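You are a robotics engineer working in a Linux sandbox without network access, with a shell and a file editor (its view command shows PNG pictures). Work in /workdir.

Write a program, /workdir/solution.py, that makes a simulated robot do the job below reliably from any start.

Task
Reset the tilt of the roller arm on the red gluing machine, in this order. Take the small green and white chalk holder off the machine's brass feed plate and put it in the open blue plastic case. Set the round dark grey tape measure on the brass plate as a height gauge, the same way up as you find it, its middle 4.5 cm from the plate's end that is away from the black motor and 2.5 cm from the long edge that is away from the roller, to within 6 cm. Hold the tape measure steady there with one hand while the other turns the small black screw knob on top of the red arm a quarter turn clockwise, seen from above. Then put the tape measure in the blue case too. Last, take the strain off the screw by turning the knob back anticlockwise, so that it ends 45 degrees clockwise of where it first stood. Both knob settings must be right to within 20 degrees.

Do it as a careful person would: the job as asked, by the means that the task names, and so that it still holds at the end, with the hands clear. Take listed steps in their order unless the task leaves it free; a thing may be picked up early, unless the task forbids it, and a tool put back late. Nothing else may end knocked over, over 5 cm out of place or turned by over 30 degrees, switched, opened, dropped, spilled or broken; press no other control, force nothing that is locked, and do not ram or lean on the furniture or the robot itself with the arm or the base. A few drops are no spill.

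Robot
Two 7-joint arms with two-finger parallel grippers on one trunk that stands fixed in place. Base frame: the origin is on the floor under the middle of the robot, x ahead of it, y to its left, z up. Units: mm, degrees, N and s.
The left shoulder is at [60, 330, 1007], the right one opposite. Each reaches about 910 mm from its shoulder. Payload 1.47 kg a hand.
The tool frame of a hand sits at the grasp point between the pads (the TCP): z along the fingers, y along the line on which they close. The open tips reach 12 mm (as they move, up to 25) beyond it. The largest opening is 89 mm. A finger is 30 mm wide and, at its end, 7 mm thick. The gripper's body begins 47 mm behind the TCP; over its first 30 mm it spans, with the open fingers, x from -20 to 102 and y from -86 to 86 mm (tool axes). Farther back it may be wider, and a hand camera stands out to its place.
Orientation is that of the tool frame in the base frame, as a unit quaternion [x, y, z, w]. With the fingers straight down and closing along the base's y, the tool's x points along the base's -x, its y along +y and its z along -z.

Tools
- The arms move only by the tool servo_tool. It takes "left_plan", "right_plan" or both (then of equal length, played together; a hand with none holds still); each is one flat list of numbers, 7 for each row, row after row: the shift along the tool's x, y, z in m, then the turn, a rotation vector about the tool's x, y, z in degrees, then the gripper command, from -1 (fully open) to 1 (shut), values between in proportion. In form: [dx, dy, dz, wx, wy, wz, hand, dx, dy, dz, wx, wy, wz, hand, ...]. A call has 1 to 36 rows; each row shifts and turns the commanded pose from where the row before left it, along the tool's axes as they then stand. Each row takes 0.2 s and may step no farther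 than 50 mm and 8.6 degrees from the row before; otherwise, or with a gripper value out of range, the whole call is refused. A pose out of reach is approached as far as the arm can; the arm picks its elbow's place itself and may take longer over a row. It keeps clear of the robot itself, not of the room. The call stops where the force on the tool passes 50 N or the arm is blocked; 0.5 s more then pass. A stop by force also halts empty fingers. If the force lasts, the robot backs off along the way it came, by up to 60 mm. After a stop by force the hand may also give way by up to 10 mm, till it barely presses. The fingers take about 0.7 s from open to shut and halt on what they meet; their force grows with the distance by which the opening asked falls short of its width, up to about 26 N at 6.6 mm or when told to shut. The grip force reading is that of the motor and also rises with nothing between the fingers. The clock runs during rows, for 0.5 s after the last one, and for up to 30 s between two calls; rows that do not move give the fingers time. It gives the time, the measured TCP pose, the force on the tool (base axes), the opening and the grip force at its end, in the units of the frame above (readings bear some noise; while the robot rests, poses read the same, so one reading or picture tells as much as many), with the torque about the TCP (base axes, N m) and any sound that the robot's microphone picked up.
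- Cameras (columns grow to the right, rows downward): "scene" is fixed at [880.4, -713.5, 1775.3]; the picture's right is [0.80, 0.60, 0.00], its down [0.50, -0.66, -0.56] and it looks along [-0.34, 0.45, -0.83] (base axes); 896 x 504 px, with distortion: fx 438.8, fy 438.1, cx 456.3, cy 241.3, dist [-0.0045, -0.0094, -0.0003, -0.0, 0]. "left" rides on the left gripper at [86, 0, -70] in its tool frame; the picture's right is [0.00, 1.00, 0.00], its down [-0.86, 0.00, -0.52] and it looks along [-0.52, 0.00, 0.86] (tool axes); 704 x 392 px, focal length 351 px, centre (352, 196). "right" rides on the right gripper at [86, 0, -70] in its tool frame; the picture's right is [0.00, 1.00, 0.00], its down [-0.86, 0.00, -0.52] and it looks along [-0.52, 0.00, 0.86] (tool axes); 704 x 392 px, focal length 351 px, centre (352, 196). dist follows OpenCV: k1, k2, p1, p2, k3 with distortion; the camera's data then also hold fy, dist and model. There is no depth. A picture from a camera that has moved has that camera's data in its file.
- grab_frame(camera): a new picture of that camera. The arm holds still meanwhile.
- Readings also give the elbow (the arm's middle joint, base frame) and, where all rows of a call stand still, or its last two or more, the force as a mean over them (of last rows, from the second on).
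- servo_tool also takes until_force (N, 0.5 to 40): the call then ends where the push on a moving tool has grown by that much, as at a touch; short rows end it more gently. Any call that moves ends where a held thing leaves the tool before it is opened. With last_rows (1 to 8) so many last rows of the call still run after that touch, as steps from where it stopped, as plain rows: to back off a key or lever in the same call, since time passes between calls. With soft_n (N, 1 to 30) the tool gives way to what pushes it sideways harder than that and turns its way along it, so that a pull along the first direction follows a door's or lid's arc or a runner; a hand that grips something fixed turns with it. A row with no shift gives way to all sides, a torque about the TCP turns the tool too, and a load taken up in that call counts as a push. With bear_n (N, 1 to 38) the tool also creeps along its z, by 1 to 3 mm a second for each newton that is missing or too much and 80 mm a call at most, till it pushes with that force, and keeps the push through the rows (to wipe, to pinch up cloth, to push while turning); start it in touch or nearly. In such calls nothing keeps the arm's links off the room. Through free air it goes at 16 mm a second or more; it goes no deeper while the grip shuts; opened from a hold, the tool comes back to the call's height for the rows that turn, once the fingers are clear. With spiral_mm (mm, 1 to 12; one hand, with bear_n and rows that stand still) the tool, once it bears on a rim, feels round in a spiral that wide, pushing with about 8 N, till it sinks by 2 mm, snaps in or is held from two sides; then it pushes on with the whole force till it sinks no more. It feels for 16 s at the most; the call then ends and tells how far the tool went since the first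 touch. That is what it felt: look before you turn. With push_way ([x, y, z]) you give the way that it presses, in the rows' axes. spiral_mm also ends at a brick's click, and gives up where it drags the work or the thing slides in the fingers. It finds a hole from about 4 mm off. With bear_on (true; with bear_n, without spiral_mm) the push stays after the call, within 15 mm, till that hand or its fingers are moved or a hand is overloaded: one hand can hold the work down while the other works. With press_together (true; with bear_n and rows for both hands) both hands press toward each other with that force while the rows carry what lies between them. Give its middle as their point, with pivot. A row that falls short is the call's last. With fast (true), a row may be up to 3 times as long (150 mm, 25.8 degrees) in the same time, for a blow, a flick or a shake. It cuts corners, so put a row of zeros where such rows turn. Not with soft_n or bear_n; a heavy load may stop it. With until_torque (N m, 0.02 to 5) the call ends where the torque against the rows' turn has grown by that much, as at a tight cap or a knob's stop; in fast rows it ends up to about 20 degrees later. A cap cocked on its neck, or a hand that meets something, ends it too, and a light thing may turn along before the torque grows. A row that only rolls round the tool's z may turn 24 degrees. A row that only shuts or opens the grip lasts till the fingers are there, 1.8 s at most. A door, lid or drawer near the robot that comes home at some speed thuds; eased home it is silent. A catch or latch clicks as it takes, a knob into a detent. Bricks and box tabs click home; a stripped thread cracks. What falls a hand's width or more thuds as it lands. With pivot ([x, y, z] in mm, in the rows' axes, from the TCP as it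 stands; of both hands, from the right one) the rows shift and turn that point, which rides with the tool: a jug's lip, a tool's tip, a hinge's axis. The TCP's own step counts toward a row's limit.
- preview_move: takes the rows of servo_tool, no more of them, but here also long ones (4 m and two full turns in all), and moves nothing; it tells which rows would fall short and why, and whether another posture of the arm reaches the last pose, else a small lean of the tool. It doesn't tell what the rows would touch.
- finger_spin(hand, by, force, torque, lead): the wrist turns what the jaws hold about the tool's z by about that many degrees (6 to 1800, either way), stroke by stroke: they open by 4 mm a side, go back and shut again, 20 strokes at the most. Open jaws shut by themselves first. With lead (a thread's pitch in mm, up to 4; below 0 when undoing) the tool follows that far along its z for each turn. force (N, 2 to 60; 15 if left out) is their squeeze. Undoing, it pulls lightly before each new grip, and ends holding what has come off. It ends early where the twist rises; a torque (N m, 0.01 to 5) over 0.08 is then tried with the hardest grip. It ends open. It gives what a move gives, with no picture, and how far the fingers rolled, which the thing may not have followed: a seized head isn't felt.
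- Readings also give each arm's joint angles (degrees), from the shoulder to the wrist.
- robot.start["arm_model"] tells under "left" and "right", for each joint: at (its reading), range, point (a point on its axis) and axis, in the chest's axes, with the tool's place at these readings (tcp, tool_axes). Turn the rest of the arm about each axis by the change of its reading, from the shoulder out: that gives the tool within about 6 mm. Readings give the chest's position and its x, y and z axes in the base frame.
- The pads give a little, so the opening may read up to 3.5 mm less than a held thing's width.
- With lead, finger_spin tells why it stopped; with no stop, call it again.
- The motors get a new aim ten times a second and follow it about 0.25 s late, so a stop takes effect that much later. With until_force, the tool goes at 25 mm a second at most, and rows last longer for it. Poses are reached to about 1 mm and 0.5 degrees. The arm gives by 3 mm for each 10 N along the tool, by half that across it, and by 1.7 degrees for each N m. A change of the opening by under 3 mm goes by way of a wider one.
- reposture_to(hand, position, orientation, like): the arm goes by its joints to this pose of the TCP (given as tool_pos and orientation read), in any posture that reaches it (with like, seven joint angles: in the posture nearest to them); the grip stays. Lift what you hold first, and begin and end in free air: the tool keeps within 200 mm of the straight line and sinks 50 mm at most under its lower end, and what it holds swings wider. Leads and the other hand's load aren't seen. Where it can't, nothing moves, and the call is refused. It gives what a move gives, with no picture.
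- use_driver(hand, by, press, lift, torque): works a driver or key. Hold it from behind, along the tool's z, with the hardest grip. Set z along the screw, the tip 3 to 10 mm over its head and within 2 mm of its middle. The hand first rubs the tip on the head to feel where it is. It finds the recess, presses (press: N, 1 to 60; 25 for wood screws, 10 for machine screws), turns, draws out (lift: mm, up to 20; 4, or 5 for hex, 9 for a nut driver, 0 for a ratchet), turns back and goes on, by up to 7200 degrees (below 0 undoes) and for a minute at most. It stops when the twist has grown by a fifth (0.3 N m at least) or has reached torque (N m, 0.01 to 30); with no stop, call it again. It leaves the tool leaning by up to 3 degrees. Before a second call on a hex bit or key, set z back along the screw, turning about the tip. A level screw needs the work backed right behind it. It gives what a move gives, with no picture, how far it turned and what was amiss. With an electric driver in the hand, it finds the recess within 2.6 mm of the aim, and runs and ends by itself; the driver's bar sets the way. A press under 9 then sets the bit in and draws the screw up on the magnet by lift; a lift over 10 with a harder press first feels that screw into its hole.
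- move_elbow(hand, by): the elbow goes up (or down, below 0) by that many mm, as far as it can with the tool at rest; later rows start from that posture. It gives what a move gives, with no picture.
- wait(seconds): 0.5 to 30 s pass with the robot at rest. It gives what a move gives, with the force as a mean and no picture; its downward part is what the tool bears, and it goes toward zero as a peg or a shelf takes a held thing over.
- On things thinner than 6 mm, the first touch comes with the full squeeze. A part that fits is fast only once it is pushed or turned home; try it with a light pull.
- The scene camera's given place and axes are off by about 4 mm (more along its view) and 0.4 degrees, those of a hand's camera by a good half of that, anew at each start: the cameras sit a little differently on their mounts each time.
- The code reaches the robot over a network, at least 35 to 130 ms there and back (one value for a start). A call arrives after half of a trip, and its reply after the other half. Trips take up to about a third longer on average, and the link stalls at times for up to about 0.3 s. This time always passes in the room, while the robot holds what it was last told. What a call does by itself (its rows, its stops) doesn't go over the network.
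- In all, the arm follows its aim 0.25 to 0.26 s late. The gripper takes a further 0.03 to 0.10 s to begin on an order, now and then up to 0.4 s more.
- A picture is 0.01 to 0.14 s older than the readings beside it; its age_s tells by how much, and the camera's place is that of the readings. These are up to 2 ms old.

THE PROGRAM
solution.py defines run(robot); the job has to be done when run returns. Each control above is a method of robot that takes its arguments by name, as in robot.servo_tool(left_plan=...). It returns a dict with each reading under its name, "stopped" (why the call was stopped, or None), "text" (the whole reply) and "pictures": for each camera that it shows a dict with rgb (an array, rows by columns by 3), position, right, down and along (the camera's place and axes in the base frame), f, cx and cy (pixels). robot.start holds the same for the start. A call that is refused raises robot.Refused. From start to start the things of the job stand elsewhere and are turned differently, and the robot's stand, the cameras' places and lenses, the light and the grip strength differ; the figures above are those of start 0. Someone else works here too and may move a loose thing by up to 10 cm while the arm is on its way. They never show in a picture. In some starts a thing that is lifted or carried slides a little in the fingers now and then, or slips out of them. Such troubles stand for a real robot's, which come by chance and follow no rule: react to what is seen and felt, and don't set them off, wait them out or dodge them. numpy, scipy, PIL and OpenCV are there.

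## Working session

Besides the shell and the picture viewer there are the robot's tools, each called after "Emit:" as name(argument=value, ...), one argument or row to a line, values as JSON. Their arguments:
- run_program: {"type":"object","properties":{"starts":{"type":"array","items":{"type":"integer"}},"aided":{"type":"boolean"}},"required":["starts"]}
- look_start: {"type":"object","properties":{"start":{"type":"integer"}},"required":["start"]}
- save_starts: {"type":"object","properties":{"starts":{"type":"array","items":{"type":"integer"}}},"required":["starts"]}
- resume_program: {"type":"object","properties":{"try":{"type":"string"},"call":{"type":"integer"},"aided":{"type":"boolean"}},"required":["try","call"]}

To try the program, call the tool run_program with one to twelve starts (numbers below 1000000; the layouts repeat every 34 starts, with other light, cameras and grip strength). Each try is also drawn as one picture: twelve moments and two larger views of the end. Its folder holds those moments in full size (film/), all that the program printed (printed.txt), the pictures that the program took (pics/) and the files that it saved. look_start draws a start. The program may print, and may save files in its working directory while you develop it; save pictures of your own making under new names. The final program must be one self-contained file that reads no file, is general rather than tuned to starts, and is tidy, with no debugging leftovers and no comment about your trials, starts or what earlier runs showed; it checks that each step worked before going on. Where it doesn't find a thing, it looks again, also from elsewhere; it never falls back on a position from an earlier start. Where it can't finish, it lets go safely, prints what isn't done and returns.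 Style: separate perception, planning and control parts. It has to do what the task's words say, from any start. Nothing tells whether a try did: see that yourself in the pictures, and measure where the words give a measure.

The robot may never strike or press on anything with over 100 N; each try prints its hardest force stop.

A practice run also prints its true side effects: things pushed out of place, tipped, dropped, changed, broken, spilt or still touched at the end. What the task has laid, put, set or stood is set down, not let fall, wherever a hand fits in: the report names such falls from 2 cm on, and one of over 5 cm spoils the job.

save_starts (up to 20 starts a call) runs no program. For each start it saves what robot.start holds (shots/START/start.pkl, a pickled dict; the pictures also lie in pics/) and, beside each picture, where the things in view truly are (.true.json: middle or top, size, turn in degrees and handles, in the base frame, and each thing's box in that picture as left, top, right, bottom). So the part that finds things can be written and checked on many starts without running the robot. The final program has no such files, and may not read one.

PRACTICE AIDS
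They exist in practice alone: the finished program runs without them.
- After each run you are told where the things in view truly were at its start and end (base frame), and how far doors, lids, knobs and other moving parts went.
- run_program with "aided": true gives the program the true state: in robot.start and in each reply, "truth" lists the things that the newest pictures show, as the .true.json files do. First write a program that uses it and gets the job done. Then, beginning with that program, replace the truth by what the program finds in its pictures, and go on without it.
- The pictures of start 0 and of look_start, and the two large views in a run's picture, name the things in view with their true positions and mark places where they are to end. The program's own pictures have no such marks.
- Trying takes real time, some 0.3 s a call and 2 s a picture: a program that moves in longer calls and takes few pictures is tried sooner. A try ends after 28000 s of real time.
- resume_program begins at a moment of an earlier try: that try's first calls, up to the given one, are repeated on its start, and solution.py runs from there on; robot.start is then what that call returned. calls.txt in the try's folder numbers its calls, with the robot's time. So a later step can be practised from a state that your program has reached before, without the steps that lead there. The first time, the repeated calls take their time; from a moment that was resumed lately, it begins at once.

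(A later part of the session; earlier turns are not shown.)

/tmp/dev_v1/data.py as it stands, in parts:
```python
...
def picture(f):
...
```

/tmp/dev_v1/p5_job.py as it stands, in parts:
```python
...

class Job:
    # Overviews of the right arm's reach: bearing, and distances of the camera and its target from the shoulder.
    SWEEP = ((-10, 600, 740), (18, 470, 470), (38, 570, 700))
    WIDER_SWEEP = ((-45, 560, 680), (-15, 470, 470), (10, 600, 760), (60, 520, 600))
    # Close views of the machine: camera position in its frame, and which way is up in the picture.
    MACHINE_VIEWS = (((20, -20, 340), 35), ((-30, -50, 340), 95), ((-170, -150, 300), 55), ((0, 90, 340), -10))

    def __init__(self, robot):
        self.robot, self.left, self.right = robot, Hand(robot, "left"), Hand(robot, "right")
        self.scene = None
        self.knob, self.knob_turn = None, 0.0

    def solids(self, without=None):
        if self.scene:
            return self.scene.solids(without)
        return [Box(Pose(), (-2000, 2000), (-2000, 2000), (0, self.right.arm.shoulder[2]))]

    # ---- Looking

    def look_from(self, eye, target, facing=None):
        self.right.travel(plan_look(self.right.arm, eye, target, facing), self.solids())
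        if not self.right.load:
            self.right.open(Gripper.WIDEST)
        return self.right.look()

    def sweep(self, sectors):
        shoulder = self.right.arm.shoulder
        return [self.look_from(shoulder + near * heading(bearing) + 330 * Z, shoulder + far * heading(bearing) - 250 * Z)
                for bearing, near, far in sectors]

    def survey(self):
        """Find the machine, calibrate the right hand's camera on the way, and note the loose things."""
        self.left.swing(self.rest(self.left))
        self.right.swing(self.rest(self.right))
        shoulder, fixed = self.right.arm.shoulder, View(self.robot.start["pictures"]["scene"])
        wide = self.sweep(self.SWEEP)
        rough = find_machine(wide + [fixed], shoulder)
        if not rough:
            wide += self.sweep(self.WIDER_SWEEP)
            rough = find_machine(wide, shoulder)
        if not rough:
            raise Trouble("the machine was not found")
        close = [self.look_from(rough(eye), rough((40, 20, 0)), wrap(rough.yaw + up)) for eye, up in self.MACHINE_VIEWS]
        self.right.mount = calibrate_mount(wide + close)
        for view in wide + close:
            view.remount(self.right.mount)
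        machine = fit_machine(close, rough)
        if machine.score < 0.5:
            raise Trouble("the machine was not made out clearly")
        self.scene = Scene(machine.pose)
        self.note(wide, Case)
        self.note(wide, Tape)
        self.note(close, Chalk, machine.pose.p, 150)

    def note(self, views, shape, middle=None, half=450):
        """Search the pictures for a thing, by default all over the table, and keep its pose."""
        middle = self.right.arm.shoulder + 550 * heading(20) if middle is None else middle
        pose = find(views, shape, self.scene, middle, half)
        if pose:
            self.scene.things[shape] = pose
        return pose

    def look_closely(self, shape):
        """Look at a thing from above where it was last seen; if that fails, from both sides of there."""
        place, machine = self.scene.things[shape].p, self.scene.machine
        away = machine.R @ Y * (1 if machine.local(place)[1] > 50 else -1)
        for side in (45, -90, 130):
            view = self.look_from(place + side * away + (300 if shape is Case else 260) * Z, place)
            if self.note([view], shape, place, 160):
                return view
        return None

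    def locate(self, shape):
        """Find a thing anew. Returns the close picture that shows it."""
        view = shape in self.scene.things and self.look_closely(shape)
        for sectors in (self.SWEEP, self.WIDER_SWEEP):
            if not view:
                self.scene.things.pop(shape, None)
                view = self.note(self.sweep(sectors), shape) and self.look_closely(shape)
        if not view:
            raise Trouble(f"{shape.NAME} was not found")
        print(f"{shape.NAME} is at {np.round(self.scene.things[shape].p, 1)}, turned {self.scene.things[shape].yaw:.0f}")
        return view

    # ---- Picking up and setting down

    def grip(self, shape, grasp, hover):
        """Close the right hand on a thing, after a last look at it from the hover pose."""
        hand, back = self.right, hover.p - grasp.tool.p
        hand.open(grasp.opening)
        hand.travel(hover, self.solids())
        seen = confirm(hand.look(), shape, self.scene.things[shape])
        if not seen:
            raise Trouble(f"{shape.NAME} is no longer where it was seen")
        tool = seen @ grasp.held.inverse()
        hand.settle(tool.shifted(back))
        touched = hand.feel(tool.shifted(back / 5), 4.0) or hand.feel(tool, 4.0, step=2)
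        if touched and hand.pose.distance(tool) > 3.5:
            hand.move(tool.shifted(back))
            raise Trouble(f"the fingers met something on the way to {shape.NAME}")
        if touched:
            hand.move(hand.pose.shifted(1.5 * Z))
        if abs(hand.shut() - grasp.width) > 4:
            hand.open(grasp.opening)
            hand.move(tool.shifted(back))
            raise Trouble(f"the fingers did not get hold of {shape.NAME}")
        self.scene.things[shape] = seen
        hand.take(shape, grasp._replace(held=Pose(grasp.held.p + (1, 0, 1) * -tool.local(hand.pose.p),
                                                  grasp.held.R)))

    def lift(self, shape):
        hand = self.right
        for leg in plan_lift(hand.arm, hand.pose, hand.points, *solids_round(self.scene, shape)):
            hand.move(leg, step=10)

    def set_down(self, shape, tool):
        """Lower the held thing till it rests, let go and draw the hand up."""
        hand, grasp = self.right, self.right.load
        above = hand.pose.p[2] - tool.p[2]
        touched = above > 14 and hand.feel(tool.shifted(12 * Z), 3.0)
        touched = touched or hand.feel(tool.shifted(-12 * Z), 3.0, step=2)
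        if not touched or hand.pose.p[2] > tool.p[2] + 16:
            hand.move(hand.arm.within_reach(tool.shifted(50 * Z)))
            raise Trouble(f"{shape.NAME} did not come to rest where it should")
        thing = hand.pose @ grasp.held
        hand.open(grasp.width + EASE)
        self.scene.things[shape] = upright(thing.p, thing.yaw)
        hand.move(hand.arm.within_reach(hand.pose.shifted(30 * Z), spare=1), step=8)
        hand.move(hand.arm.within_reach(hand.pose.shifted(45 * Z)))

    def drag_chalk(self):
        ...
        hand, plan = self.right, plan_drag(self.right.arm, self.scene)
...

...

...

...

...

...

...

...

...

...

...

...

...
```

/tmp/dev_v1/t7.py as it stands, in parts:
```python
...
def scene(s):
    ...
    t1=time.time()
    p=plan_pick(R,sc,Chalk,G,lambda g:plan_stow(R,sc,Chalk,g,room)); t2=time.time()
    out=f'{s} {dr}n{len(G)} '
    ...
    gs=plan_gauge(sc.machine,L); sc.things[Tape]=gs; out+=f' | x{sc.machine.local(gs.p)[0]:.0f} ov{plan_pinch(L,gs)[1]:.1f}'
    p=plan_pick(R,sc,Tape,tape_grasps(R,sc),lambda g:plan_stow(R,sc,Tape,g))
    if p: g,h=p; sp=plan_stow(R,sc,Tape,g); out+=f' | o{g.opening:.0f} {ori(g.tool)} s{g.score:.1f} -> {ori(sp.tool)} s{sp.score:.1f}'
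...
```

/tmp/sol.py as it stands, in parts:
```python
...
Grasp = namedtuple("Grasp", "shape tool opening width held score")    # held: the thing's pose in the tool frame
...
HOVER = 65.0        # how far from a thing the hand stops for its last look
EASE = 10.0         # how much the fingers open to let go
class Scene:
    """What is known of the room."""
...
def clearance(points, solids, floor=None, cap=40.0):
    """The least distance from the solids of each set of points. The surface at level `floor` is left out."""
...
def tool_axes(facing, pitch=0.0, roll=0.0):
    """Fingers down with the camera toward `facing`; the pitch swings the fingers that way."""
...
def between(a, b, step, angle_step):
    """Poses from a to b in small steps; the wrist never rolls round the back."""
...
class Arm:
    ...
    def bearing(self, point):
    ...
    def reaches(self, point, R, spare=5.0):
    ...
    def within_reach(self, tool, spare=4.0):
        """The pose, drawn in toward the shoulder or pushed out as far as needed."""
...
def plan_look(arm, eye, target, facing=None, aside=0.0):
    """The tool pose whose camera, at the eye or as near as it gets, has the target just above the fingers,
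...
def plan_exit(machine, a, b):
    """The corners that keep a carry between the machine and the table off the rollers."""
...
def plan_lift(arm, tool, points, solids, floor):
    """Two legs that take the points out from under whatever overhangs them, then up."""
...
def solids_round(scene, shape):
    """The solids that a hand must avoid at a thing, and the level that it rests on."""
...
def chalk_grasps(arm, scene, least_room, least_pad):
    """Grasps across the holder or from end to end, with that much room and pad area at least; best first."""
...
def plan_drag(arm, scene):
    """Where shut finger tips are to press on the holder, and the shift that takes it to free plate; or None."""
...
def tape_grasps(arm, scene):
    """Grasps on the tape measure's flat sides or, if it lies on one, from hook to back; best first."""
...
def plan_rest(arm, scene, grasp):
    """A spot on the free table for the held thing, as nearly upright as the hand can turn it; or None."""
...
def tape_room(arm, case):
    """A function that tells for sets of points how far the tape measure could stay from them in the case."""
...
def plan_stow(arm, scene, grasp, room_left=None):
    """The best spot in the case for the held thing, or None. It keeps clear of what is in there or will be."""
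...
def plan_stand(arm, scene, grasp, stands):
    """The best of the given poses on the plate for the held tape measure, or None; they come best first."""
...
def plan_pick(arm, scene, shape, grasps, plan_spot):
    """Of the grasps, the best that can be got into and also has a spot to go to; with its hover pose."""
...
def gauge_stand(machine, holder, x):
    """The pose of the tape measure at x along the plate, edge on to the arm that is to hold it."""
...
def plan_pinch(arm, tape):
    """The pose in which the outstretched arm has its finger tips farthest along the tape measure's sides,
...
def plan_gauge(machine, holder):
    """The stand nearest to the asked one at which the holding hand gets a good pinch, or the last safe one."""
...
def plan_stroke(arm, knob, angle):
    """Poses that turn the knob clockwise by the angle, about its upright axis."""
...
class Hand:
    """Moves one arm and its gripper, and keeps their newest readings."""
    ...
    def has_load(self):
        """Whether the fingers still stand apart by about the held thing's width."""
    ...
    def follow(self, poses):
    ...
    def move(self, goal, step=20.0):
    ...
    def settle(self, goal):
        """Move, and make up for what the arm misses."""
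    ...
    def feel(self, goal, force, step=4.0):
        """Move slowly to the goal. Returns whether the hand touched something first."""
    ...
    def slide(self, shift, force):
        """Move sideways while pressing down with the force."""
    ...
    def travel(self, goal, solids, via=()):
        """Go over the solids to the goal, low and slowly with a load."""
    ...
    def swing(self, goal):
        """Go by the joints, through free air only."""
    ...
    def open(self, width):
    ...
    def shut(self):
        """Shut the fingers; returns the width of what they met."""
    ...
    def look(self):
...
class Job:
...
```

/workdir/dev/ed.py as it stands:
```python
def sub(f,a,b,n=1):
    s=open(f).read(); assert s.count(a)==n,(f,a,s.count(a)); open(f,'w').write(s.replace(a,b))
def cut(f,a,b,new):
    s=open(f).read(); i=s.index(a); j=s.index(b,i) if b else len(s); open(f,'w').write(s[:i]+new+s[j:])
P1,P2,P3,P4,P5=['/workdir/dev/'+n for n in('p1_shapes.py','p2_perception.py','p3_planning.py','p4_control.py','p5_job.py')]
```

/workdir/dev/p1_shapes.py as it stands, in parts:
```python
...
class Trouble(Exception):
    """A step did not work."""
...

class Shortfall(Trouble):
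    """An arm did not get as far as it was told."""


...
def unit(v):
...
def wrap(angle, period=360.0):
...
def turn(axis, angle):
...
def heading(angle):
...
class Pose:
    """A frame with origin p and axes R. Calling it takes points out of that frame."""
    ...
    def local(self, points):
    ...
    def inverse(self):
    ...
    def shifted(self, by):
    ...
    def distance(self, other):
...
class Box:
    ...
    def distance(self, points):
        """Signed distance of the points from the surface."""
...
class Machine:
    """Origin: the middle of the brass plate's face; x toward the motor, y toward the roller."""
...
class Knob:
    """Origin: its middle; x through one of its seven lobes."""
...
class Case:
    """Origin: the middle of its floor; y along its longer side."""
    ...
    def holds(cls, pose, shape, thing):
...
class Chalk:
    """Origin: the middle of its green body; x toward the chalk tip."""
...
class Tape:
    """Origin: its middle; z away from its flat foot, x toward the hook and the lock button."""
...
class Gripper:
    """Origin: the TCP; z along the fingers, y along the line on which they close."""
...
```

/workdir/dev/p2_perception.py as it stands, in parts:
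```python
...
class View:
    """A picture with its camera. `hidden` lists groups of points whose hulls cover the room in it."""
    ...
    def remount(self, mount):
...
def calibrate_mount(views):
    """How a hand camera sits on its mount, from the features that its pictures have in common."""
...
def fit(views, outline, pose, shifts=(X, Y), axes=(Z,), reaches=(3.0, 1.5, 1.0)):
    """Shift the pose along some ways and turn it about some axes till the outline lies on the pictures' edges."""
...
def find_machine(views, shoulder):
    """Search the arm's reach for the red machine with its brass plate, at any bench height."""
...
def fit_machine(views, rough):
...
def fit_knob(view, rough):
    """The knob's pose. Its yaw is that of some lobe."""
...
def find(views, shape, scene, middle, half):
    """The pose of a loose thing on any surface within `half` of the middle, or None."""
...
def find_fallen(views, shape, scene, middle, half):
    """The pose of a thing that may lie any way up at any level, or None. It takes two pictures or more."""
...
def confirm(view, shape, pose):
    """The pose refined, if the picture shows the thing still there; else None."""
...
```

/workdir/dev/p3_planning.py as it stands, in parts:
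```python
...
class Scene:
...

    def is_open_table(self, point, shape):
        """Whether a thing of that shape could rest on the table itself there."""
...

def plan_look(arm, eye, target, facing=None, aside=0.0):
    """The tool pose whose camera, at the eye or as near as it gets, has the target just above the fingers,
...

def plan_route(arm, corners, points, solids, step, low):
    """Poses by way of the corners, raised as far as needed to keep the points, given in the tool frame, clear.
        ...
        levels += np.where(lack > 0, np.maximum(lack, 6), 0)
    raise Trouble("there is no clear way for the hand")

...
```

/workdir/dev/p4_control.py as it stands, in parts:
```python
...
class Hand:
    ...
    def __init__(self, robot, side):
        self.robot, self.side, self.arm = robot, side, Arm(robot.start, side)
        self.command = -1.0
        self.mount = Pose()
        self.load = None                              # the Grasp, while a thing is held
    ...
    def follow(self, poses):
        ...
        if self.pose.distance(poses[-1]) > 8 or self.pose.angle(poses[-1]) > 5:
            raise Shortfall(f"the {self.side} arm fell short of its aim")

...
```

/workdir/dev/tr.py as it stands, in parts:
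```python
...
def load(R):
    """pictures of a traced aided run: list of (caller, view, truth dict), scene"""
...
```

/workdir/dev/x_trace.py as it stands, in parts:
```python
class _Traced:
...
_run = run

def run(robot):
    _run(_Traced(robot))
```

```bash
cd /workdir/dev; python3 - <<'EOF'
from ed import *
sub(P1,'''class Shortfall(Trouble):
    """An arm did not get as far as it was told."""
''','''class Moved(Trouble):
    """A thing is no longer where it was seen."""
''')
sub(P4,'raise Shortfall(','raise Trouble(')
cut(P3,'def plan_look','def plan_route','''def plan_look(arm, eye, target, points, solids, facing=None, aside=0.0):
    """The tool pose whose camera, at the eye or as near as it safely gets, has the target just above the
    fingers, or by some degrees to their side."""
    up = heading(arm.bearing(target) if facing is None else facing)
    for _ in range(120):
        along = unit(target - eye)
        down = -unit(up - along * (up @ along))
        camera = Pose(eye, np.column_stack([np.cross(down, along), down, along]) @ turn(Y, aside) @ turn(X, -8))
        tool = camera @ Gripper.CAMERA.inverse()
        if not arm.reaches(tool.p, tool.R, spare=14):
            eye = eye + 5 * unit(arm.within_reach(tool, spare=15).p - tool.p + 1e-9)
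        elif clearance([tool(points)], solids)[0] < 35:
            eye = eye + 10 * Z
        else:
            return tool
    raise Trouble("there is no place for the camera")


''')
cut(P5,'class Job:',None,'''class Job:
    # Overviews of the right arm's reach: bearing, and distances of the camera and its target from the shoulder.
    SWEEP = ((-12, 620, 830), (18, 470, 470), (38, 570, 700))
    WIDER_SWEEP = ((-45, 560, 680), (-15, 470, 470), (10, 600, 760), (60, 520, 600))
    # Close views of the machine: camera position in its frame, and which way is up in the picture.
    MACHINE_VIEWS = (((20, -20, 340), 35), ((-30, -50, 340), 95), ((-170, -150, 300), 55), ((0, 90, 340), -10))
    TRIES = 8

    def __init__(self, robot):
        self.robot, self.left, self.right = robot, Hand(robot, "left"), Hand(robot, "right")
        self.scene = None
        self.fallen = set()                           # the things that may lie any way up
        self.doubted = []                             # poses at which a last look did not show the thing
        self.knob, self.knob_turn = None, 0.0

    def solids(self, without=None):
        if self.scene:
            return self.scene.solids(without)
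        return [Box(Pose(), (-2000, 2000), (-2000, 2000), (0, self.right.arm.shoulder[2]))]

    # ---- Looking

    def look_from(self, eye, target, facing=None):
        hand = self.right
        solids = self.solids(without=hand.load and hand.load.shape)
        if hand.is_wound_up and not hand.load:
            hand.travel(hand.rest, solids)
            hand.swing(hand.rest)
        hand.travel(plan_look(hand.arm, eye, target, hand.points, solids, facing, 22 if hand.load else 0), solids)
        if not hand.load:
            hand.open(Gripper.WIDEST)
        return hand.look()

    def sweep(self, sectors):
        shoulder = self.right.arm.shoulder
        return [self.look_from(shoulder + near * heading(bearing) + 330 * Z,
                               shoulder + far * heading(bearing) - 250 * Z) for bearing, near, far in sectors]

    def look_round(self, place):
        return [self.look_from(place + 150 * heading(way) + 380 * Z, place + 90 * heading(way))
                for way in self.scene.machine.yaw + np.array([-90, 180, 90])]

    def survey(self):
        """Find the machine, calibrate the right hand's camera on the way, and note the loose things."""
        for hand in (self.left, self.right):
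            hand.swing(hand.rest)
        shoulder, fixed = self.right.arm.shoulder, View(self.robot.start["pictures"]["scene"])
        wide = self.sweep(self.SWEEP)
        rough = find_machine(wide + [fixed], shoulder)
        if not rough:
            wide += self.sweep(self.WIDER_SWEEP)
            rough = find_machine(wide, shoulder)
        if not rough:
            raise Trouble("the machine was not found")
        close = [self.look_from(rough(eye), rough((40, 20, 0)), wrap(rough.yaw + up))
                 for eye, up in self.MACHINE_VIEWS]
        self.right.mount = calibrate_mount(wide + close)
        for view in wide + close:
            view.remount(self.right.mount)
        machine = fit_machine(close, find_machine(close, shoulder) or rough)
        if machine.score < 0.5:
            raise Trouble("the machine was not made out clearly")
        self.scene = Scene(machine.pose)
        for views, shape, middle, half in ((wide, Case, self.bench, 450), (wide, Tape, self.bench, 450),
                                           (close, Chalk, machine.pose.p, 150)):
            self.keep(shape, find(views, shape, self.scene, middle, half))

    @property
    def bench(self):
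        """The middle of the part of the table that the right arm works on."""
        return self.right.arm.shoulder + 550 * heading(20)

    def keep(self, shape, pose):
        if pose:
            self.scene.things[shape] = pose
        return pose

    def note(self, views, shape, middle, half, plain_views):
        """Search the pictures for a thing, first as it usually stands, and keep its pose."""
        pose = find(plain_views, shape, self.scene, middle, half)
        if shape in self.fallen or not pose and shape is not Case:
            if len(views) < 2:
                return None
            fallen = find_fallen(views, shape, self.scene, middle, half)
            if fallen and not (pose and pose.distance(fallen) < 6 and fallen.tilt < 10):
                pose = fallen
        return self.keep(shape, pose)

    def look_closely(self, shape, again=True):
        """Look at a thing from above where it was last seen; if that is not enough, from both sides of there."""
        place, machine, views = self.scene.things[shape].p, self.scene.machine, []
        away = machine.R @ Y * (1 if machine.local(place)[1] > 50 else -1)
        for side in (45, -90, 130):
            views.append(self.look_from(place + side * away + (300 if shape is Case else 260) * Z, place))
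            pose = self.note(views, shape, place, 160, views[-1:])
            if pose:
                return self.look_closely(shape, False) if again and np.linalg.norm(pose.p - place) > 70 else views[-1]
        return None

    def overviews(self, shape):
        """Sets of pictures that cover more and more, each with the middle and half width of what it covers."""
        if shape in self.scene.things:
            place = self.scene.things[shape].p
            yield self.look_round(place), place, 300
        for sectors in (self.SWEEP, self.WIDER_SWEEP):
            yield self.sweep(sectors), self.bench, 450

    def locate(self, shape):
        """Find a thing anew. Returns a close picture that shows it."""
        view = shape in self.scene.things and self.look_closely(shape)
        if view:
            return view
        for views, middle, half in self.overviews(shape):
            view = self.note(views, shape, middle, half, views) and self.look_closely(shape)
            if view:
                return view
        raise Trouble(f"{shape.NAME} was not found")

    def last_look(self, shape):
        """How a thing lies compared with its known pose, seen from where the hand is.

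        Part of it may be hidden from there. So if it was missed here before and then found unmoved, that counts.
        """
        known = self.scene.things[shape]
        seen = confirm(self.right.look(), shape, known)
        if not seen and all(known.distance(pose) > 4 for pose in self.doubted):
            self.doubted.append(known)
            raise Moved(f"{shape.NAME} does not show where it was seen")
        return (seen or known) @ known.inverse()

    def lose(self, shape):
        """Take a thing that slipped to lie under the hand."""
        self.scene.things[shape] = Pose(self.scene.under(self.right.pose.p) + shape.RISE * Z)
        self.fallen.add(shape)

    # ---- Picking up and setting down

    def grip(self, grasp, hover):
        """Close the right hand on a thing, with a look at it from the hover pose and one just before."""
        hand, shape, back = self.right, grasp.shape, hover.p - grasp.tool.p
        hand.open(grasp.opening)
        hand.travel(hover, self.solids())
        change = self.last_look(shape)
        tool, self.scene.things[shape] = change @ grasp.tool, change @ self.scene.things[shape]
        hand.settle(tool.shifted(back))
        try:
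            touched = hand.feel(tool.shifted(back / 5), 4.0) or hand.feel(tool, 4.0, step=2)
            if touched and hand.pose.distance(tool) > 4.5:
                raise Trouble(f"the fingers met something on the way to {shape.NAME}")
            if touched:
                hand.move(hand.pose.shifted(1.5 * Z))
            self.last_look(shape)
            if abs(hand.shut() - grasp.width) > (3 if shape is Chalk else 4):
                raise Trouble(f"the fingers did not get hold of {shape.NAME}")
        except Trouble:
            hand.open(grasp.opening)
            hand.move(tool.shifted(back), step=10)
            raise
        miss = tool.local(hand.pose.p) * (1, 0, 1)
        hand.load = grasp._replace(held=grasp.held.shifted(-miss))

    def lift(self):
        hand = self.right
        legs = plan_lift(hand.arm, hand.pose, hand.points, *solids_round(self.scene, hand.load.shape))
        hand.follow([pose for a, b in zip((hand.pose, *legs), legs) for pose in between(a, b, 10, 7)])

    def carry(self, goal):
        hand = self.right
        goal = hand.arm.within_reach(goal)
        hand.travel(goal, self.solids(without=hand.load.shape), plan_exit(self.scene.machine, hand.pose, goal))

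    def set_down(self, tool, leeway=16.0):
        """Lower the held thing till it rests, within the leeway of where it should; let go and draw the hand up."""
        hand, grasp = self.right, self.right.load
        touched = hand.pose.p[2] > tool.p[2] + 14 and hand.feel(tool.shifted(12 * Z), 3.0)
        touched = touched or hand.feel(tool.shifted(-leeway * Z), 3.0, step=2)
        if not touched or hand.pose.p[2] > tool.p[2] + leeway:
            hand.move(hand.arm.within_reach(hand.pose.shifted(50 * Z)))
            raise Trouble(f"{grasp.shape.NAME} did not come to rest where it should")
        thing = self.scene.things[grasp.shape] = hand.pose @ grasp.held
        if abs(hand.pose.p[2] - tool.p[2]) < 8 and thing.tilt < 35:
            self.fallen.discard(grasp.shape)
        else:
            self.fallen.add(grasp.shape)
        hand.open(grasp.width + EASE)
        clear = hand.arm.within_reach(hand.pose.shifted(30 * Z), spare=1)
        hand.follow(between(hand.pose, clear, 8, 7) + between(clear, hand.arm.within_reach(clear.shifted(45 * Z)), 16, 7))

    def put_aside(self):
        """Set the held thing down on the free table, or else where it was taken from."""
        spot = plan_rest(self.right.arm, self.scene, self.right.load)
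        tool = spot.tool if spot else self.right.load.tool
        self.carry(tool.shifted(55 * Z))
        self.set_down(tool, leeway=45.0)

    def drag_chalk(self):
        """Draw the holder out onto free plate with the finger tips. Returns whether there was a way to."""
        hand, plan = self.right, plan_drag(self.right.arm, self.scene)
        if not plan:
            return False
        tool, shift = plan
        hand.shut()
        hand.travel(hand.arm.within_reach(tool.shifted(HOVER * Z)), self.solids())
        hand.settle(tool.shifted((45 if hand.arm.reaches(tool.p + 45 * Z, tool.R) else 30) * Z))
        try:
            if not hand.feel(tool.shifted(8 * Z), 3.0):
                self.last_look(Chalk)
                if hand.feel(tool.shifted(-7 * Z), 3.0, step=2) and hand.pose.distance(tool) < 4:
                    hand.slide(shift, 4.0)
        finally:
            hand.move(hand.arm.within_reach(hand.pose.shifted(HOVER * Z)))
        return True

    def fetch_chalk(self, plan_spot):
        arm = self.right.arm
        for drags_left in (2, 1, 0):
            plan = plan_pick(arm, self.scene, Chalk, chalk_grasps(arm, self.scene, 4.5, 75), plan_spot)
            if plan or not drags_left or not self.drag_chalk():
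                break
            self.locate(Chalk)
        plan = plan or plan_pick(arm, self.scene, Chalk, chalk_grasps(arm, self.scene, 1.5, 45), plan_spot)
        if not plan:
            raise Trouble(f"there is no room for the fingers at {Chalk.NAME}")
        self.grip(*plan)

    def fetch_tape(self, plan_spot):
        """Grip the tape measure for that spot. If it has toppled, or no grasp serves, move it to free table first."""
        arm = self.right.arm
        for _ in range(5):
            grasps = tape_grasps(arm, self.scene)
            plan = self.scene.things[Tape].tilt < 20 and plan_pick(arm, self.scene, Tape, grasps, plan_spot)
            if plan:
                return self.grip(*plan)
            plan = plan_pick(arm, self.scene, Tape, grasps, lambda grasp: plan_rest(arm, self.scene, grasp))
            if not plan:
                break
            self.grip(*plan)
            self.lift()
            self.put_aside()
            self.locate(Tape)
        raise Trouble(f"no grasp of {Tape.NAME} leads to its place")

    # ---- The steps

    def is_stowed(self, shape):
        view, things = self.locate(shape), self.scene.things
        if things[shape].distance(things[Case]) < 160 and not confirm(view, Case, things[Case]):
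            self.locate(Case)
            self.locate(shape)
        return Case.holds(things[Case], shape, things[shape])

    def stow(self, shape):
        """Put a thing in the case."""
        hand, things = self.right, self.scene.things

        def plan_spot(grasp):
            return plan_stow(hand.arm, self.scene, grasp, room_left)

        if hand.load or Case not in things or shape is Tape:
            view = self.locate(Case)
            if shape is Tape:
                self.keep(Chalk, find([view], Chalk, self.scene, things[Case].p, 160))
        if not hand.load and self.is_stowed(shape):
            return
        tape_is_in = Tape in things and Case.holds(things[Case], Tape, things[Tape])
        room_left = tape_room(hand.arm, things[Case]) if shape is Chalk and not tape_is_in else None
        if not hand.load:
            (self.fetch_chalk if shape is Chalk else self.fetch_tape)(plan_spot)
            self.lift()
        spot = plan_spot(hand.load)
        if not spot:
            raise Trouble(f"{shape.NAME} does not go into the case as it is held")
        self.carry(spot.tool.shifted(90 * Z))
        change = self.last_look(Case)
        tool, things[Case] = change @ spot.tool, change @ things[Case]
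        hand.settle(tool.shifted(45 * Z))
        self.last_look(Case)
        self.set_down(tool)
        if not self.is_stowed(shape):
            raise Trouble(f"{shape.NAME} did not end in the case")

    def on_plate(self):
        tape = self.scene.things[Tape]
        x, y, z = self.scene.machine.local(tape.p) - Machine.GAUGE
        return tape.tilt < 10 and abs(z - Tape.RISE) < 5 and np.hypot(x, y) < 50

    def set_gauge(self):
        """Stand the tape measure on the plate."""
        hand = self.right
        stands = [gauge_stand(self.scene.machine, self.left.arm, Machine.GAUGE[0] - out) for out in (0, 10, 20)]

        def plan_spot(grasp):
            return plan_stand(hand.arm, self.scene, grasp, stands)

        self.locate(Tape)
        if self.on_plate():
            return
        self.fetch_tape(plan_spot)
        self.lift()
        spot = plan_spot(hand.load)
        if not spot:
            raise Trouble(f"{Tape.NAME} does not go on the plate as it is held")
        self.carry(spot.tool.shifted(40 * Z))
        self.set_down(spot.tool)
        self.locate(Tape)
        if not self.on_plate():
            raise Trouble(f"{Tape.NAME} does not stand in its place")

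    def offer_gauge(self):
        """Shift the tape measure along the plate, within the allowance, till the left hand can reach it."""
        hand, stand = self.right, plan_gauge(self.scene.machine, self.left.arm)

        def plan_spot(grasp):
            return plan_stand(hand.arm, self.scene, grasp, [stand])

        for shifts_left in (2, 1, 0):
            tape = self.scene.things[Tape]
            x, y, _ = stand.local(tape.p)
            if self.on_plate() and abs(x) < 3 and abs(y) < 4 and abs(wrap(tape.yaw - stand.yaw, 180)) < 4:
                return
            if not shifts_left or not self.on_plate():
                raise Trouble(f"{Tape.NAME} does not stand where the left hand can take it")
            self.fetch_tape(plan_spot)
            spot = plan_spot(hand.load)
            if not spot:
                raise Trouble(f"{Tape.NAME} cannot be shifted as it is held")
            hand.move(hand.pose.shifted(6 * Z), step=4)
            hand.settle(spot.tool.shifted(6 * Z))
            self.set_down(spot.tool)
            self.locate(Tape)

    def hold_gauge(self):
        """Pinch the standing tape measure with the left hand."""
        hand, tape = self.left, self.scene.things[Tape]
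        tool, _ = plan_pinch(hand.arm, tape)
        back = -unit(tool.R[:, 2] * (1, 1, 0))
        grasp = Grasp(Tape, tool, 54.0, np.ptp(Tape.SPAN[1]), tool.inverse() @ tape, 0)
        hand.open(grasp.opening)
        hand.travel(tool.shifted(90 * back + 30 * Z), self.solids())
        hand.settle(tool.shifted(35 * back))
        touched = hand.feel(tool.shifted(4 * back), 3.0) or hand.feel(tool, 3.0, step=1)
        if touched or abs(hand.shut() - grasp.width) > 3:
            self.release_gauge()
            raise Trouble(f"the left hand did not get hold of {Tape.NAME}")
        hand.load = grasp

    def release_gauge(self):
        hand = self.left
        hand.open(54)
        hand.move(hand.pose.shifted(-45 * unit(hand.pose.R[:, 2] * (1, 1, 0))), step=6)
        hand.travel(hand.rest, self.solids())

    def read_knob(self, expected):
        """Look at the knob and add up how far it has turned clockwise; its lobes repeat, so `expected` decides."""
        rough = self.knob or self.scene.machine @ Pose(Machine.KNOB)
        for side in (-12, -50, 25):
            view = self.look_from(rough.p + side * heading(self.right.arm.bearing(rough.p)) + 205 * Z, rough.p)
            seen = fit_knob(view, rough)
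            if seen:
                if self.knob:
                    self.knob_turn += expected + wrap(self.knob.yaw - seen.yaw - expected, Knob.PERIOD)
                self.knob = seen
                return
        raise Trouble("the knob was not made out")

    def set_knob(self, setting):
        """Turn the knob, stroke by stroke, to so many degrees clockwise of where it first stood."""
        hand = self.right
        for _ in range(8):
            if self.left.load and not self.left.has_load():
                self.release_gauge()
                raise Trouble(f"the left hand lost {Tape.NAME}")
            rest = setting - self.knob_turn
            if abs(rest) < 5:
                return
            angle = rest / np.ceil(abs(rest) / 32)
            poses = plan_stroke(hand.arm, self.knob, angle)
            hand.open(64)
            hand.travel(poses[0].shifted(HOVER * Z), self.solids())
            hand.settle(poses[0].shifted(40 * Z))
            try:
                if hand.feel(poses[0], 5.0) or abs(hand.shut() - Knob.WIDTH) > 6:
                    raise Trouble("the fingers did not get hold of the knob")
                hand.follow(poses[1:])
            finally:
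                hand.open(64)
                hand.move(hand.arm.within_reach(hand.pose.shifted(HOVER * Z)), step=12)
                self.read_knob(0.6 * angle)
        raise Trouble("the knob does not follow the hand")

    def gauged_turn(self):
        """The quarter turn, with the left hand on the tape measure throughout."""
        if plan_pinch(self.left.arm, plan_gauge(self.scene.machine, self.left.arm))[1] < 4:
            raise Trouble(f"the left arm is too short to hold {Tape.NAME} on the plate")
        if not self.left.load:
            self.set_gauge()
            self.offer_gauge()
            self.read_knob(0)
            self.hold_gauge()
        self.set_knob(90)
        self.release_gauge()

    def ease_knob(self):
        self.read_knob(0)
        self.set_knob(45)

    def check_case(self):
        for shape in (Chalk, Tape):
            if not self.is_stowed(shape):
                self.stow(shape)

    # ---- Running it

    def attempt(self, step):
        """Try a step till it works. Returns whether it did."""
        keep_load = False
        for _ in range(self.TRIES):
            try:
                if self.right.load and not keep_load:
                    self.put_aside()
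                step()
                return True
            except (Trouble, self.robot.Refused) as trouble:
                print(f"Trouble: {trouble}")
                keep_load = isinstance(trouble, Moved)
                if isinstance(trouble, Slip):
                    self.lose(trouble.shape)
        return False

    def clear_hand(self, hand):
        if hand is self.left and hand.load:
            self.release_gauge()
        hand.travel(hand.rest, self.solids())
        hand.open(Gripper.WIDEST)

    def run(self):
        steps = [("find the machine", self.survey),
                 ("put the chalk holder in the case", lambda: self.stow(Chalk)),
                 ("set the tape measure on the plate", self.set_gauge),
                 ("hold the tape measure and turn the knob a quarter turn clockwise", self.gauged_turn),
                 ("put the tape measure in the case", lambda: self.stow(Tape)),
                 ("turn the knob back to 45 degrees", self.ease_knob),
                 ("see that both things still lie in the case", self.check_case)]
        while steps and self.attempt(steps[0][1]):
            steps.pop(0)
        undone = [name for name, _ in steps]
        undone += [f"take the {hand.side} hand clear" for hand in (self.right, self.left)
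                   if not self.attempt(lambda: self.clear_hand(hand))]
        print("Not done: " + "; ".join(undone) if undone else "The job is done.")


def run(robot):
    Job(robot).run()
''')
sub(P4,'''        self.command = -1.0
''','''        bearing = 35 if side == "left" else -5        # it rests high above everything, in front of its shoulder
        self.rest = Pose(self.arm.shoulder + 380 * heading(bearing) + 190 * Z, tool_axes(bearing, 20))
        self.command = -1.0
''')
sub(P3,'''    def is_open_table''','''    def under(self, point):
        """The point straight below this one on the first solid surface."""
        line = point - np.arange(0, point[2] - self.table + 4, 2.0)[:, None] * Z
        return line[np.argmax(clearance(line[:, None], Machine.solids(self.machine) + self.solids()[:1]) <= 0)]

    def is_open_table''')
s=open('/workdir/dev/x_trace.py').read()
s=s.replace('''def run(robot):
    _run(_Traced(robot))''','''def run(robot):
    traced = _Traced(robot)
    log = open("notes.txt", "w")

    def spy(name):
        inner = globals()[name]

        def outer(*a):
            got = inner(*a)
            extra = ""
            if name == "confirm":
                s = fit([a[0]], a[1].outline, a[2], reaches=(4, 2, 1.2))
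                extra = f"score {s.score:.2f} d {s.pose.distance(a[2]):.1f} a {s.pose.angle(a[2]):.1f}"
            log.write(f"{traced._n} {name} {a[1].__name__} " + (f"{np.round(got.p, 1)} y{got.yaw:.0f} t{got.tilt:.0f} " if got else "NONE ") + extra + "\\n")
            log.flush()
            return got
        globals()[name] = outer
    for name in ("find", "find_fallen", "confirm"):
        spy(name)
    _run(traced)''')
open('/workdir/dev/x_trace.py','w').write(s)
s=open('t7.py').read().replace('plan_stow(R,sc,Chalk,','plan_stow(R,sc,').replace('plan_stow(R,sc,Tape,','plan_stow(R,sc,')
open('t7.py','w').write(s)
EOF
time python3 t7.py | cut -c1-250
```

```text
0 DRAG f38 lean15 [ -0.  -15.8   0. ] c11.0 z5.5 n15 chalk w12 o26 f-22 lean10 s9.4 lift[ 0.  0. 15.] -> f34 lean10 s10.0 | tape o60 f-7 lean10 s8.1 -> -45 s5.0 | x-81 ov11.1 | o46 f-47 lean10 s3.8 -> f34 lean10 s10.0 t2.6 2.8 1.6
1 n13 chalk w12 o26 f25 lean20 s8.5 lift[-25.2 -14.6   7.3] -> f14 lean20 s9.7 | tape o60 f30 lean10 s8.4 -> -45 s5.0 | x-81 ov11.1 | o46 f-47 lean20 s3.7 -> f14 lean20 s9.7 t0.9 3.4 2.8
2 n10 chalk w12 o26 f-54 lean10 s8.9 lift[ 0.  0. 15.] -> f31 lean10 s10.0 | tape o60 f48 lean10 s8.1 -> -45 s5.0 | x-81 ov11.1 | o46 f-47 lean10 s3.8 -> f31 lean10 s10.0 t1.0 5.9 1.7
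3 n6 chalk w12 o26 f-45 lean12 s7.7 lift[ 0.  0. 15.] -> f35 lean12 s10.0 | tape o60 f28 lean10 s8.2 -> -45 s5.0 | x-81 ov11.1 | o46 f-47 lean10 s3.8 -> f35 lean10 s10.0 t1.1 4.2 1.3
4 n6 chalk w12 o26 f78 lean12 s6.2 lift[-25.2 -14.6   7.3] -> f64 lean12 s9.8 | tape o60 f-25 lean10 s7.9 -> -45 s5.0 | x-81 ov11.1 | o46 f-47 lean10 s3.8 -> f64 lean10 s9.8 t0.7 2.7 3.0
5 n10 chalk w12 o26 f-19 lean0 s7.4 lift[ 0.  0. 15.] -> f73 lean0 s9.7 | tape o60 f18 lean10 s8.4 -> -45 s4.8 | x-84 ov11.1 | o46 f-50 lean0 s4.1 -> f73 lean0 s9.7 t2.2 5.5 1.8
6 DRAG f75 lean10 [-0.  13.9  0. ] c8.8 z5.5 n3 chalk w12 o26 f-46 lean21 s6.8 lift[ 0.  0. 15.] -> f35 lean21 s10.0 | tape o60 f74 lean10 s7.8 -> -45 s4.8 | x-84 ov11.1 | o46 f-50 lean0 s4.1 -> f36 lean0 s10.0 t2.3 2.5 2.4
7 DRAG f34 lean10 [  0.  -14.9   0. ] c11.0 z5.5 n13 chalk w12 o26 f-56 lean6 s9.1 lift[ 0.  0. 15.] -> f39 lean6 s10.0 | tape o60 f-57 lean10 s7.6 -> -45 s5.0 | x-81 ov11.1 | o46 f-47 lean10 s3.8 -> f39 lean10 s10.0 t2.4 3.0 2.2
8 n22 chalk w12 o26 f46 lean10 s9.5 lift[-10.   -5.8   9.6] -> f35 lean18 s9.0 | tape o60 f35 lean10 s8.4 -> -45 s5.0 | x-81 ov11.1 | o46 f-47 lean30 s3.1 -> f35 lean30 s10.0 t1.2 1.3 2.9
9 n18 chalk w12 o26 f34 lean10 s9.5 lift[-10.   -5.8   9.6] -> f38 lean10 s10.0 | tape o60 f58 lean10 s8.1 -> -45 s4.8 | x-84 ov11.1 | o46 f-50 lean0 s4.1 -> f38 lean0 s10.0 t1.2 4.3 3.2
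10 n1 chalk w12 o26 f-44 lean16 s5.2 lift[ 0.  0. 15.] -> f73 lean16 s9.7 | tape o60 f11 lean10 s8.2 -> -45 s5.0 | x-81 ov11.1 | o46 f-47 lean10 s3.8 -> f42 lean10 s9.9 t0.8 0.6 1.7
11 n24 chalk w12 o26 f-11 lean0 s10.0 lift[ 0.  0. 15.] -> f36 lean0 s10.0 | tape o60 f68 lean10 s7.9 -> -45 s5.0 | x-81 ov11.1 | o46 f-47 lean10 s3.8 -> f36 lean10 s10.0 t1.4 3.6 1.9
12 n2 chalk w12 o26 f-47 lean31 s6.1 lift[ 0.  0. 15.] -> f34 lean31 s10.0 | tape o60 f42 lean10 s8.3 -> -45 s5.0 | x-81 ov11.1 | o46 f-47 lean10 s3.8 -> f36 lean10 s10.0 t0.9 0.7 1.8
13 DRAG f36 lean10 [  0.  -24.7   0. ] c5.7 z5.5 n16 chalk w12 o26 f-54 lean6 s9.1 lift[ 0.  0. 15.] -> f42 lean6 s10.0 | tape o60 f48 lean10 s8.1 -> -45 s5.0 | x-81 ov11.1 | o46 f-47 lean10 s3.8 -> f42 lean10 s10.0 t3.8 6.6 2.4
14 n6 chalk w12 o26 f-75 lean12 s5.5 lift[-12.6  -7.3   3.6] -> f-2 lean27 s9.3 | tape o60 f-10 lean10 s7.9 -> -45 s5.0 | x-81 ov11.1 | o46 f-47 lean10 s3.8 -> f28 lean10 s10.0 t1.5 2.4 3.8
15 n21 chalk w12 o26 f38 lean0 s9.7 lift[-10.   -5.8   9.6] -> f32 lean0 s10.0 | tape o60 f125 lean10 s7.5 -> -45 s5.0 | x-81 ov11.1 | o46 f-47 lean10 s3.8 -> f32 lean10 s10.0 t1.2 4.3 4.7
16 n1 chalk w12 o26 f-47 lean31 s5.4 lift[ 0.  0. 15.] -> f36 lean31 s10.0 | tape o60 f-6 lean10 s8.0 -> -45 s5.0 | x-81 ov11.1 | o46 f-47 lean10 s3.8 -> f38 lean10 s10.0 t1.0 1.2 2.6
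17 DRAG f-128 lean20 [-37.8  -3.1   0. ] c11.0 z5.5 n6 chalk w12 o26 f-68 lean12 s8.0 lift[ 0.  0. 15.] -> f27 lean12 s10.0 | tape o60 f-44 lean10 s7.6 -> -45 s5.0 | x-81 ov11.1 | o46 f-47 lean10 s3.8 -> f27 lean10 s10.0 t2.7 5.4 3.0
18 n8 chalk w12 o26 f-56 lean6 s6.7 lift[ 0.  0. 15.] -> f50 lean6 s9.9 | tape o60 f77 lean10 s8.0 -> -45 s4.8 | x-84 ov11.1 | o46 f-50 lean10 s4.1 -> f50 lean10 s9.9 t1.6 4.8 2.4
19 DRAG f36 lean15 [-29.2  -8.4   0. ] c7.9 z5.5 n13 chalk w12 o26 f-54 lean6 s9.1 lift[ 0.  0. 15.] -> f43 lean6 s10.0 | tape o60 f-11 lean10 s8.1 -> -45 s4.8 | x-84 ov11.1 | o46 f-50 lean10 s4.1 -> f43 lean10 s10.0 t3.4 3.7 2.1
20 DRAG f-123 lean30 [-43.4  -2.9   0. ] c10.3 z5.5 n1 chalk w12 o26 f54 lean50 s5.5 lift[-6.7  0.  13.4] -> f15 lean50 s9.9 | tape o60 f9 lean10 s8.2 -> -45 s5.0 | x-85 ov-35.1 | o46 f-47 lean20 s4.1 -> f18 lean20 s9.9 t1.7 0.4 2.9
21 DRAG f40 lean20 [-19.4 -18.1   0. ] c10.7 z5.5 n13 chalk w12 o26 f-20 lean10 s9.4 lift[ 0.  0. 15.] -> f21 lean10 s10.0 | tape o60 f42 lean10 s8.4 -> -45 s5.0 | x-81 ov11.1 | o46 f-47 lean10 s3.8 -> f21 lean10 s10.0 t2.4 6.3 2.2
22 DRAG f39 lean25 [-13.  -27.3   0. ] c2.5 z5.5 n10 chalk w12 o26 f-50 lean12 s8.2 lift[ 0.  0. 15.] -> f26 lean12 s9.9 | tape o60 f-50 lean10 s7.6 -> -45 s5.0 | x-81 ov11.1 | o46 f-47 lean20 s3.7 -> f25 lean20 s9.9 t2.8 5.0 2.5
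23 DRAG f45 lean15 [-0.  23.8  0. ] c3.6 z5.5 n3 chalk w12 o26 f-46 lean21 s6.8 lift[ 0.  0. 15.] -> f63 lean21 s9.8 | tape o60 f34 lean0 s8.0 -> -45 s4.6 | x-84 ov11.1 | o46 f-50 lean0 s4.1 -> f64 lean0 s9.8 t3.4 2.8 2.1
24 n39 chalk w12 o26 f64 lean10 s8.9 lift[-25.2 -14.6   7.3] -> f36 lean10 s10.0 | tape o60 f-39 lean10 s7.6 -> -45 s5.0 | x-81 ov11.1 | o46 f-47 lean10 s3.8 -> f36 lean10 s10.0 t2.2 3.7 4.4
25 DRAG f41 lean10 [  0.  -20.1   0. ] c9.2 z5.5 n14 chalk w12 o26 f-49 lean6 s9.1 lift[ 0.  0. 15.] -> f17 lean6 s10.0 | tape o60 f84 lean10 s7.9 -> -45 s5.0 | x-81 ov11.1 | o46 f-47 lean10 s3.8 -> f17 lean10 s10.0 t3.4 3.1 1.5
26 n14 chalk w12 o26 f-73 lean6 s9.0 lift[ 0.  0. 15.] -> f-3 lean37 s7.8 | tape o60 f32 lean10 s8.4 -> -45 s5.0 | x-81 ov11.1 | o46 f-47 lean20 s3.7 -> f4 lean20 s9.8 t1.3 3.4 1.6
27 n9 chalk w12 o26 f-45 lean12 s7.7 lift[ 0.  0. 15.] -> f57 lean12 s9.8 | tape o60 f-29 lean10 s7.8 -> -45 s5.0 | x-81 ov11.1 | o46 f-47 lean10 s3.8 -> f27 lean10 s10.0 t1.1 5.1 2.1
28 n20 chalk w12 o26 f-5 lean0 s10.0 lift[ 0.  0. 15.] -> f32 lean0 s10.0 | tape o60 f86 lean10 s7.9 -> -45 s4.8 | x-84 ov11.1 | o46 f-50 lean0 s4.1 -> f32 lean0 s10.0 t1.5 4.7 1.9
29 n45 chalk w12 o26 f68 lean0 s9.5 lift[-14.6   0.    3.6] -> f51 lean0 s9.9 | tape o60 f32 lean0 s8.0 -> -45 s4.6 | x-84 ov11.1 | o46 f-50 lean0 s4.1 -> f51 lean0 s9.9 t2.0 3.9 2.5
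30 n8 chalk w12 o26 f-53 lean20 s8.4 lift[ 0.  0. 15.] -> f38 lean20 s10.0 | tape o60 f17 lean10 s8.3 -> -45 s5.0 | x-81 ov11.1 | o46 f-47 lean10 s3.8 -> f38 lean10 s10.0 t0.7 3.4 2.2
31 n2 chalk w64 o78 f47 lean0 s3.6 lift[-5.8  3.4 13.4] -> f42 lean0 s9.9 | tape o60 f-5 lean0 s7.8 -> -45 s4.6 | x-84 ov11.1 | o46 f-50 lean0 s4.1 -> f-28 lean0 s9.6 t1.0 1.9 2.2
32 n23 chalk w12 o26 f46 lean0 s9.6 lift[-12.6  -7.3   3.6] -> f21 lean0 s10.0 | tape o60 f62 lean10 s8.2 -> -45 s4.8 | x-84 ov11.1 | o46 f-50 lean0 s4.1 -> f21 lean0 s10.0 t1.1 4.3 2.7
33 n6 chalk w12 o26 f32 lean50 s5.8 lift[-25.2 -14.6   7.3] -> f58 lean50 s9.9 | tape o60 f5 lean10 s8.0 -> -45 s5.0 | x-81 ov11.1 | o46 f-47 lean10 s3.8 -> f48 lean10 s9.9 t0.8 2.7 2.4
real	4m23.089s
user	4m16.125s
sys	0m3.436s
```

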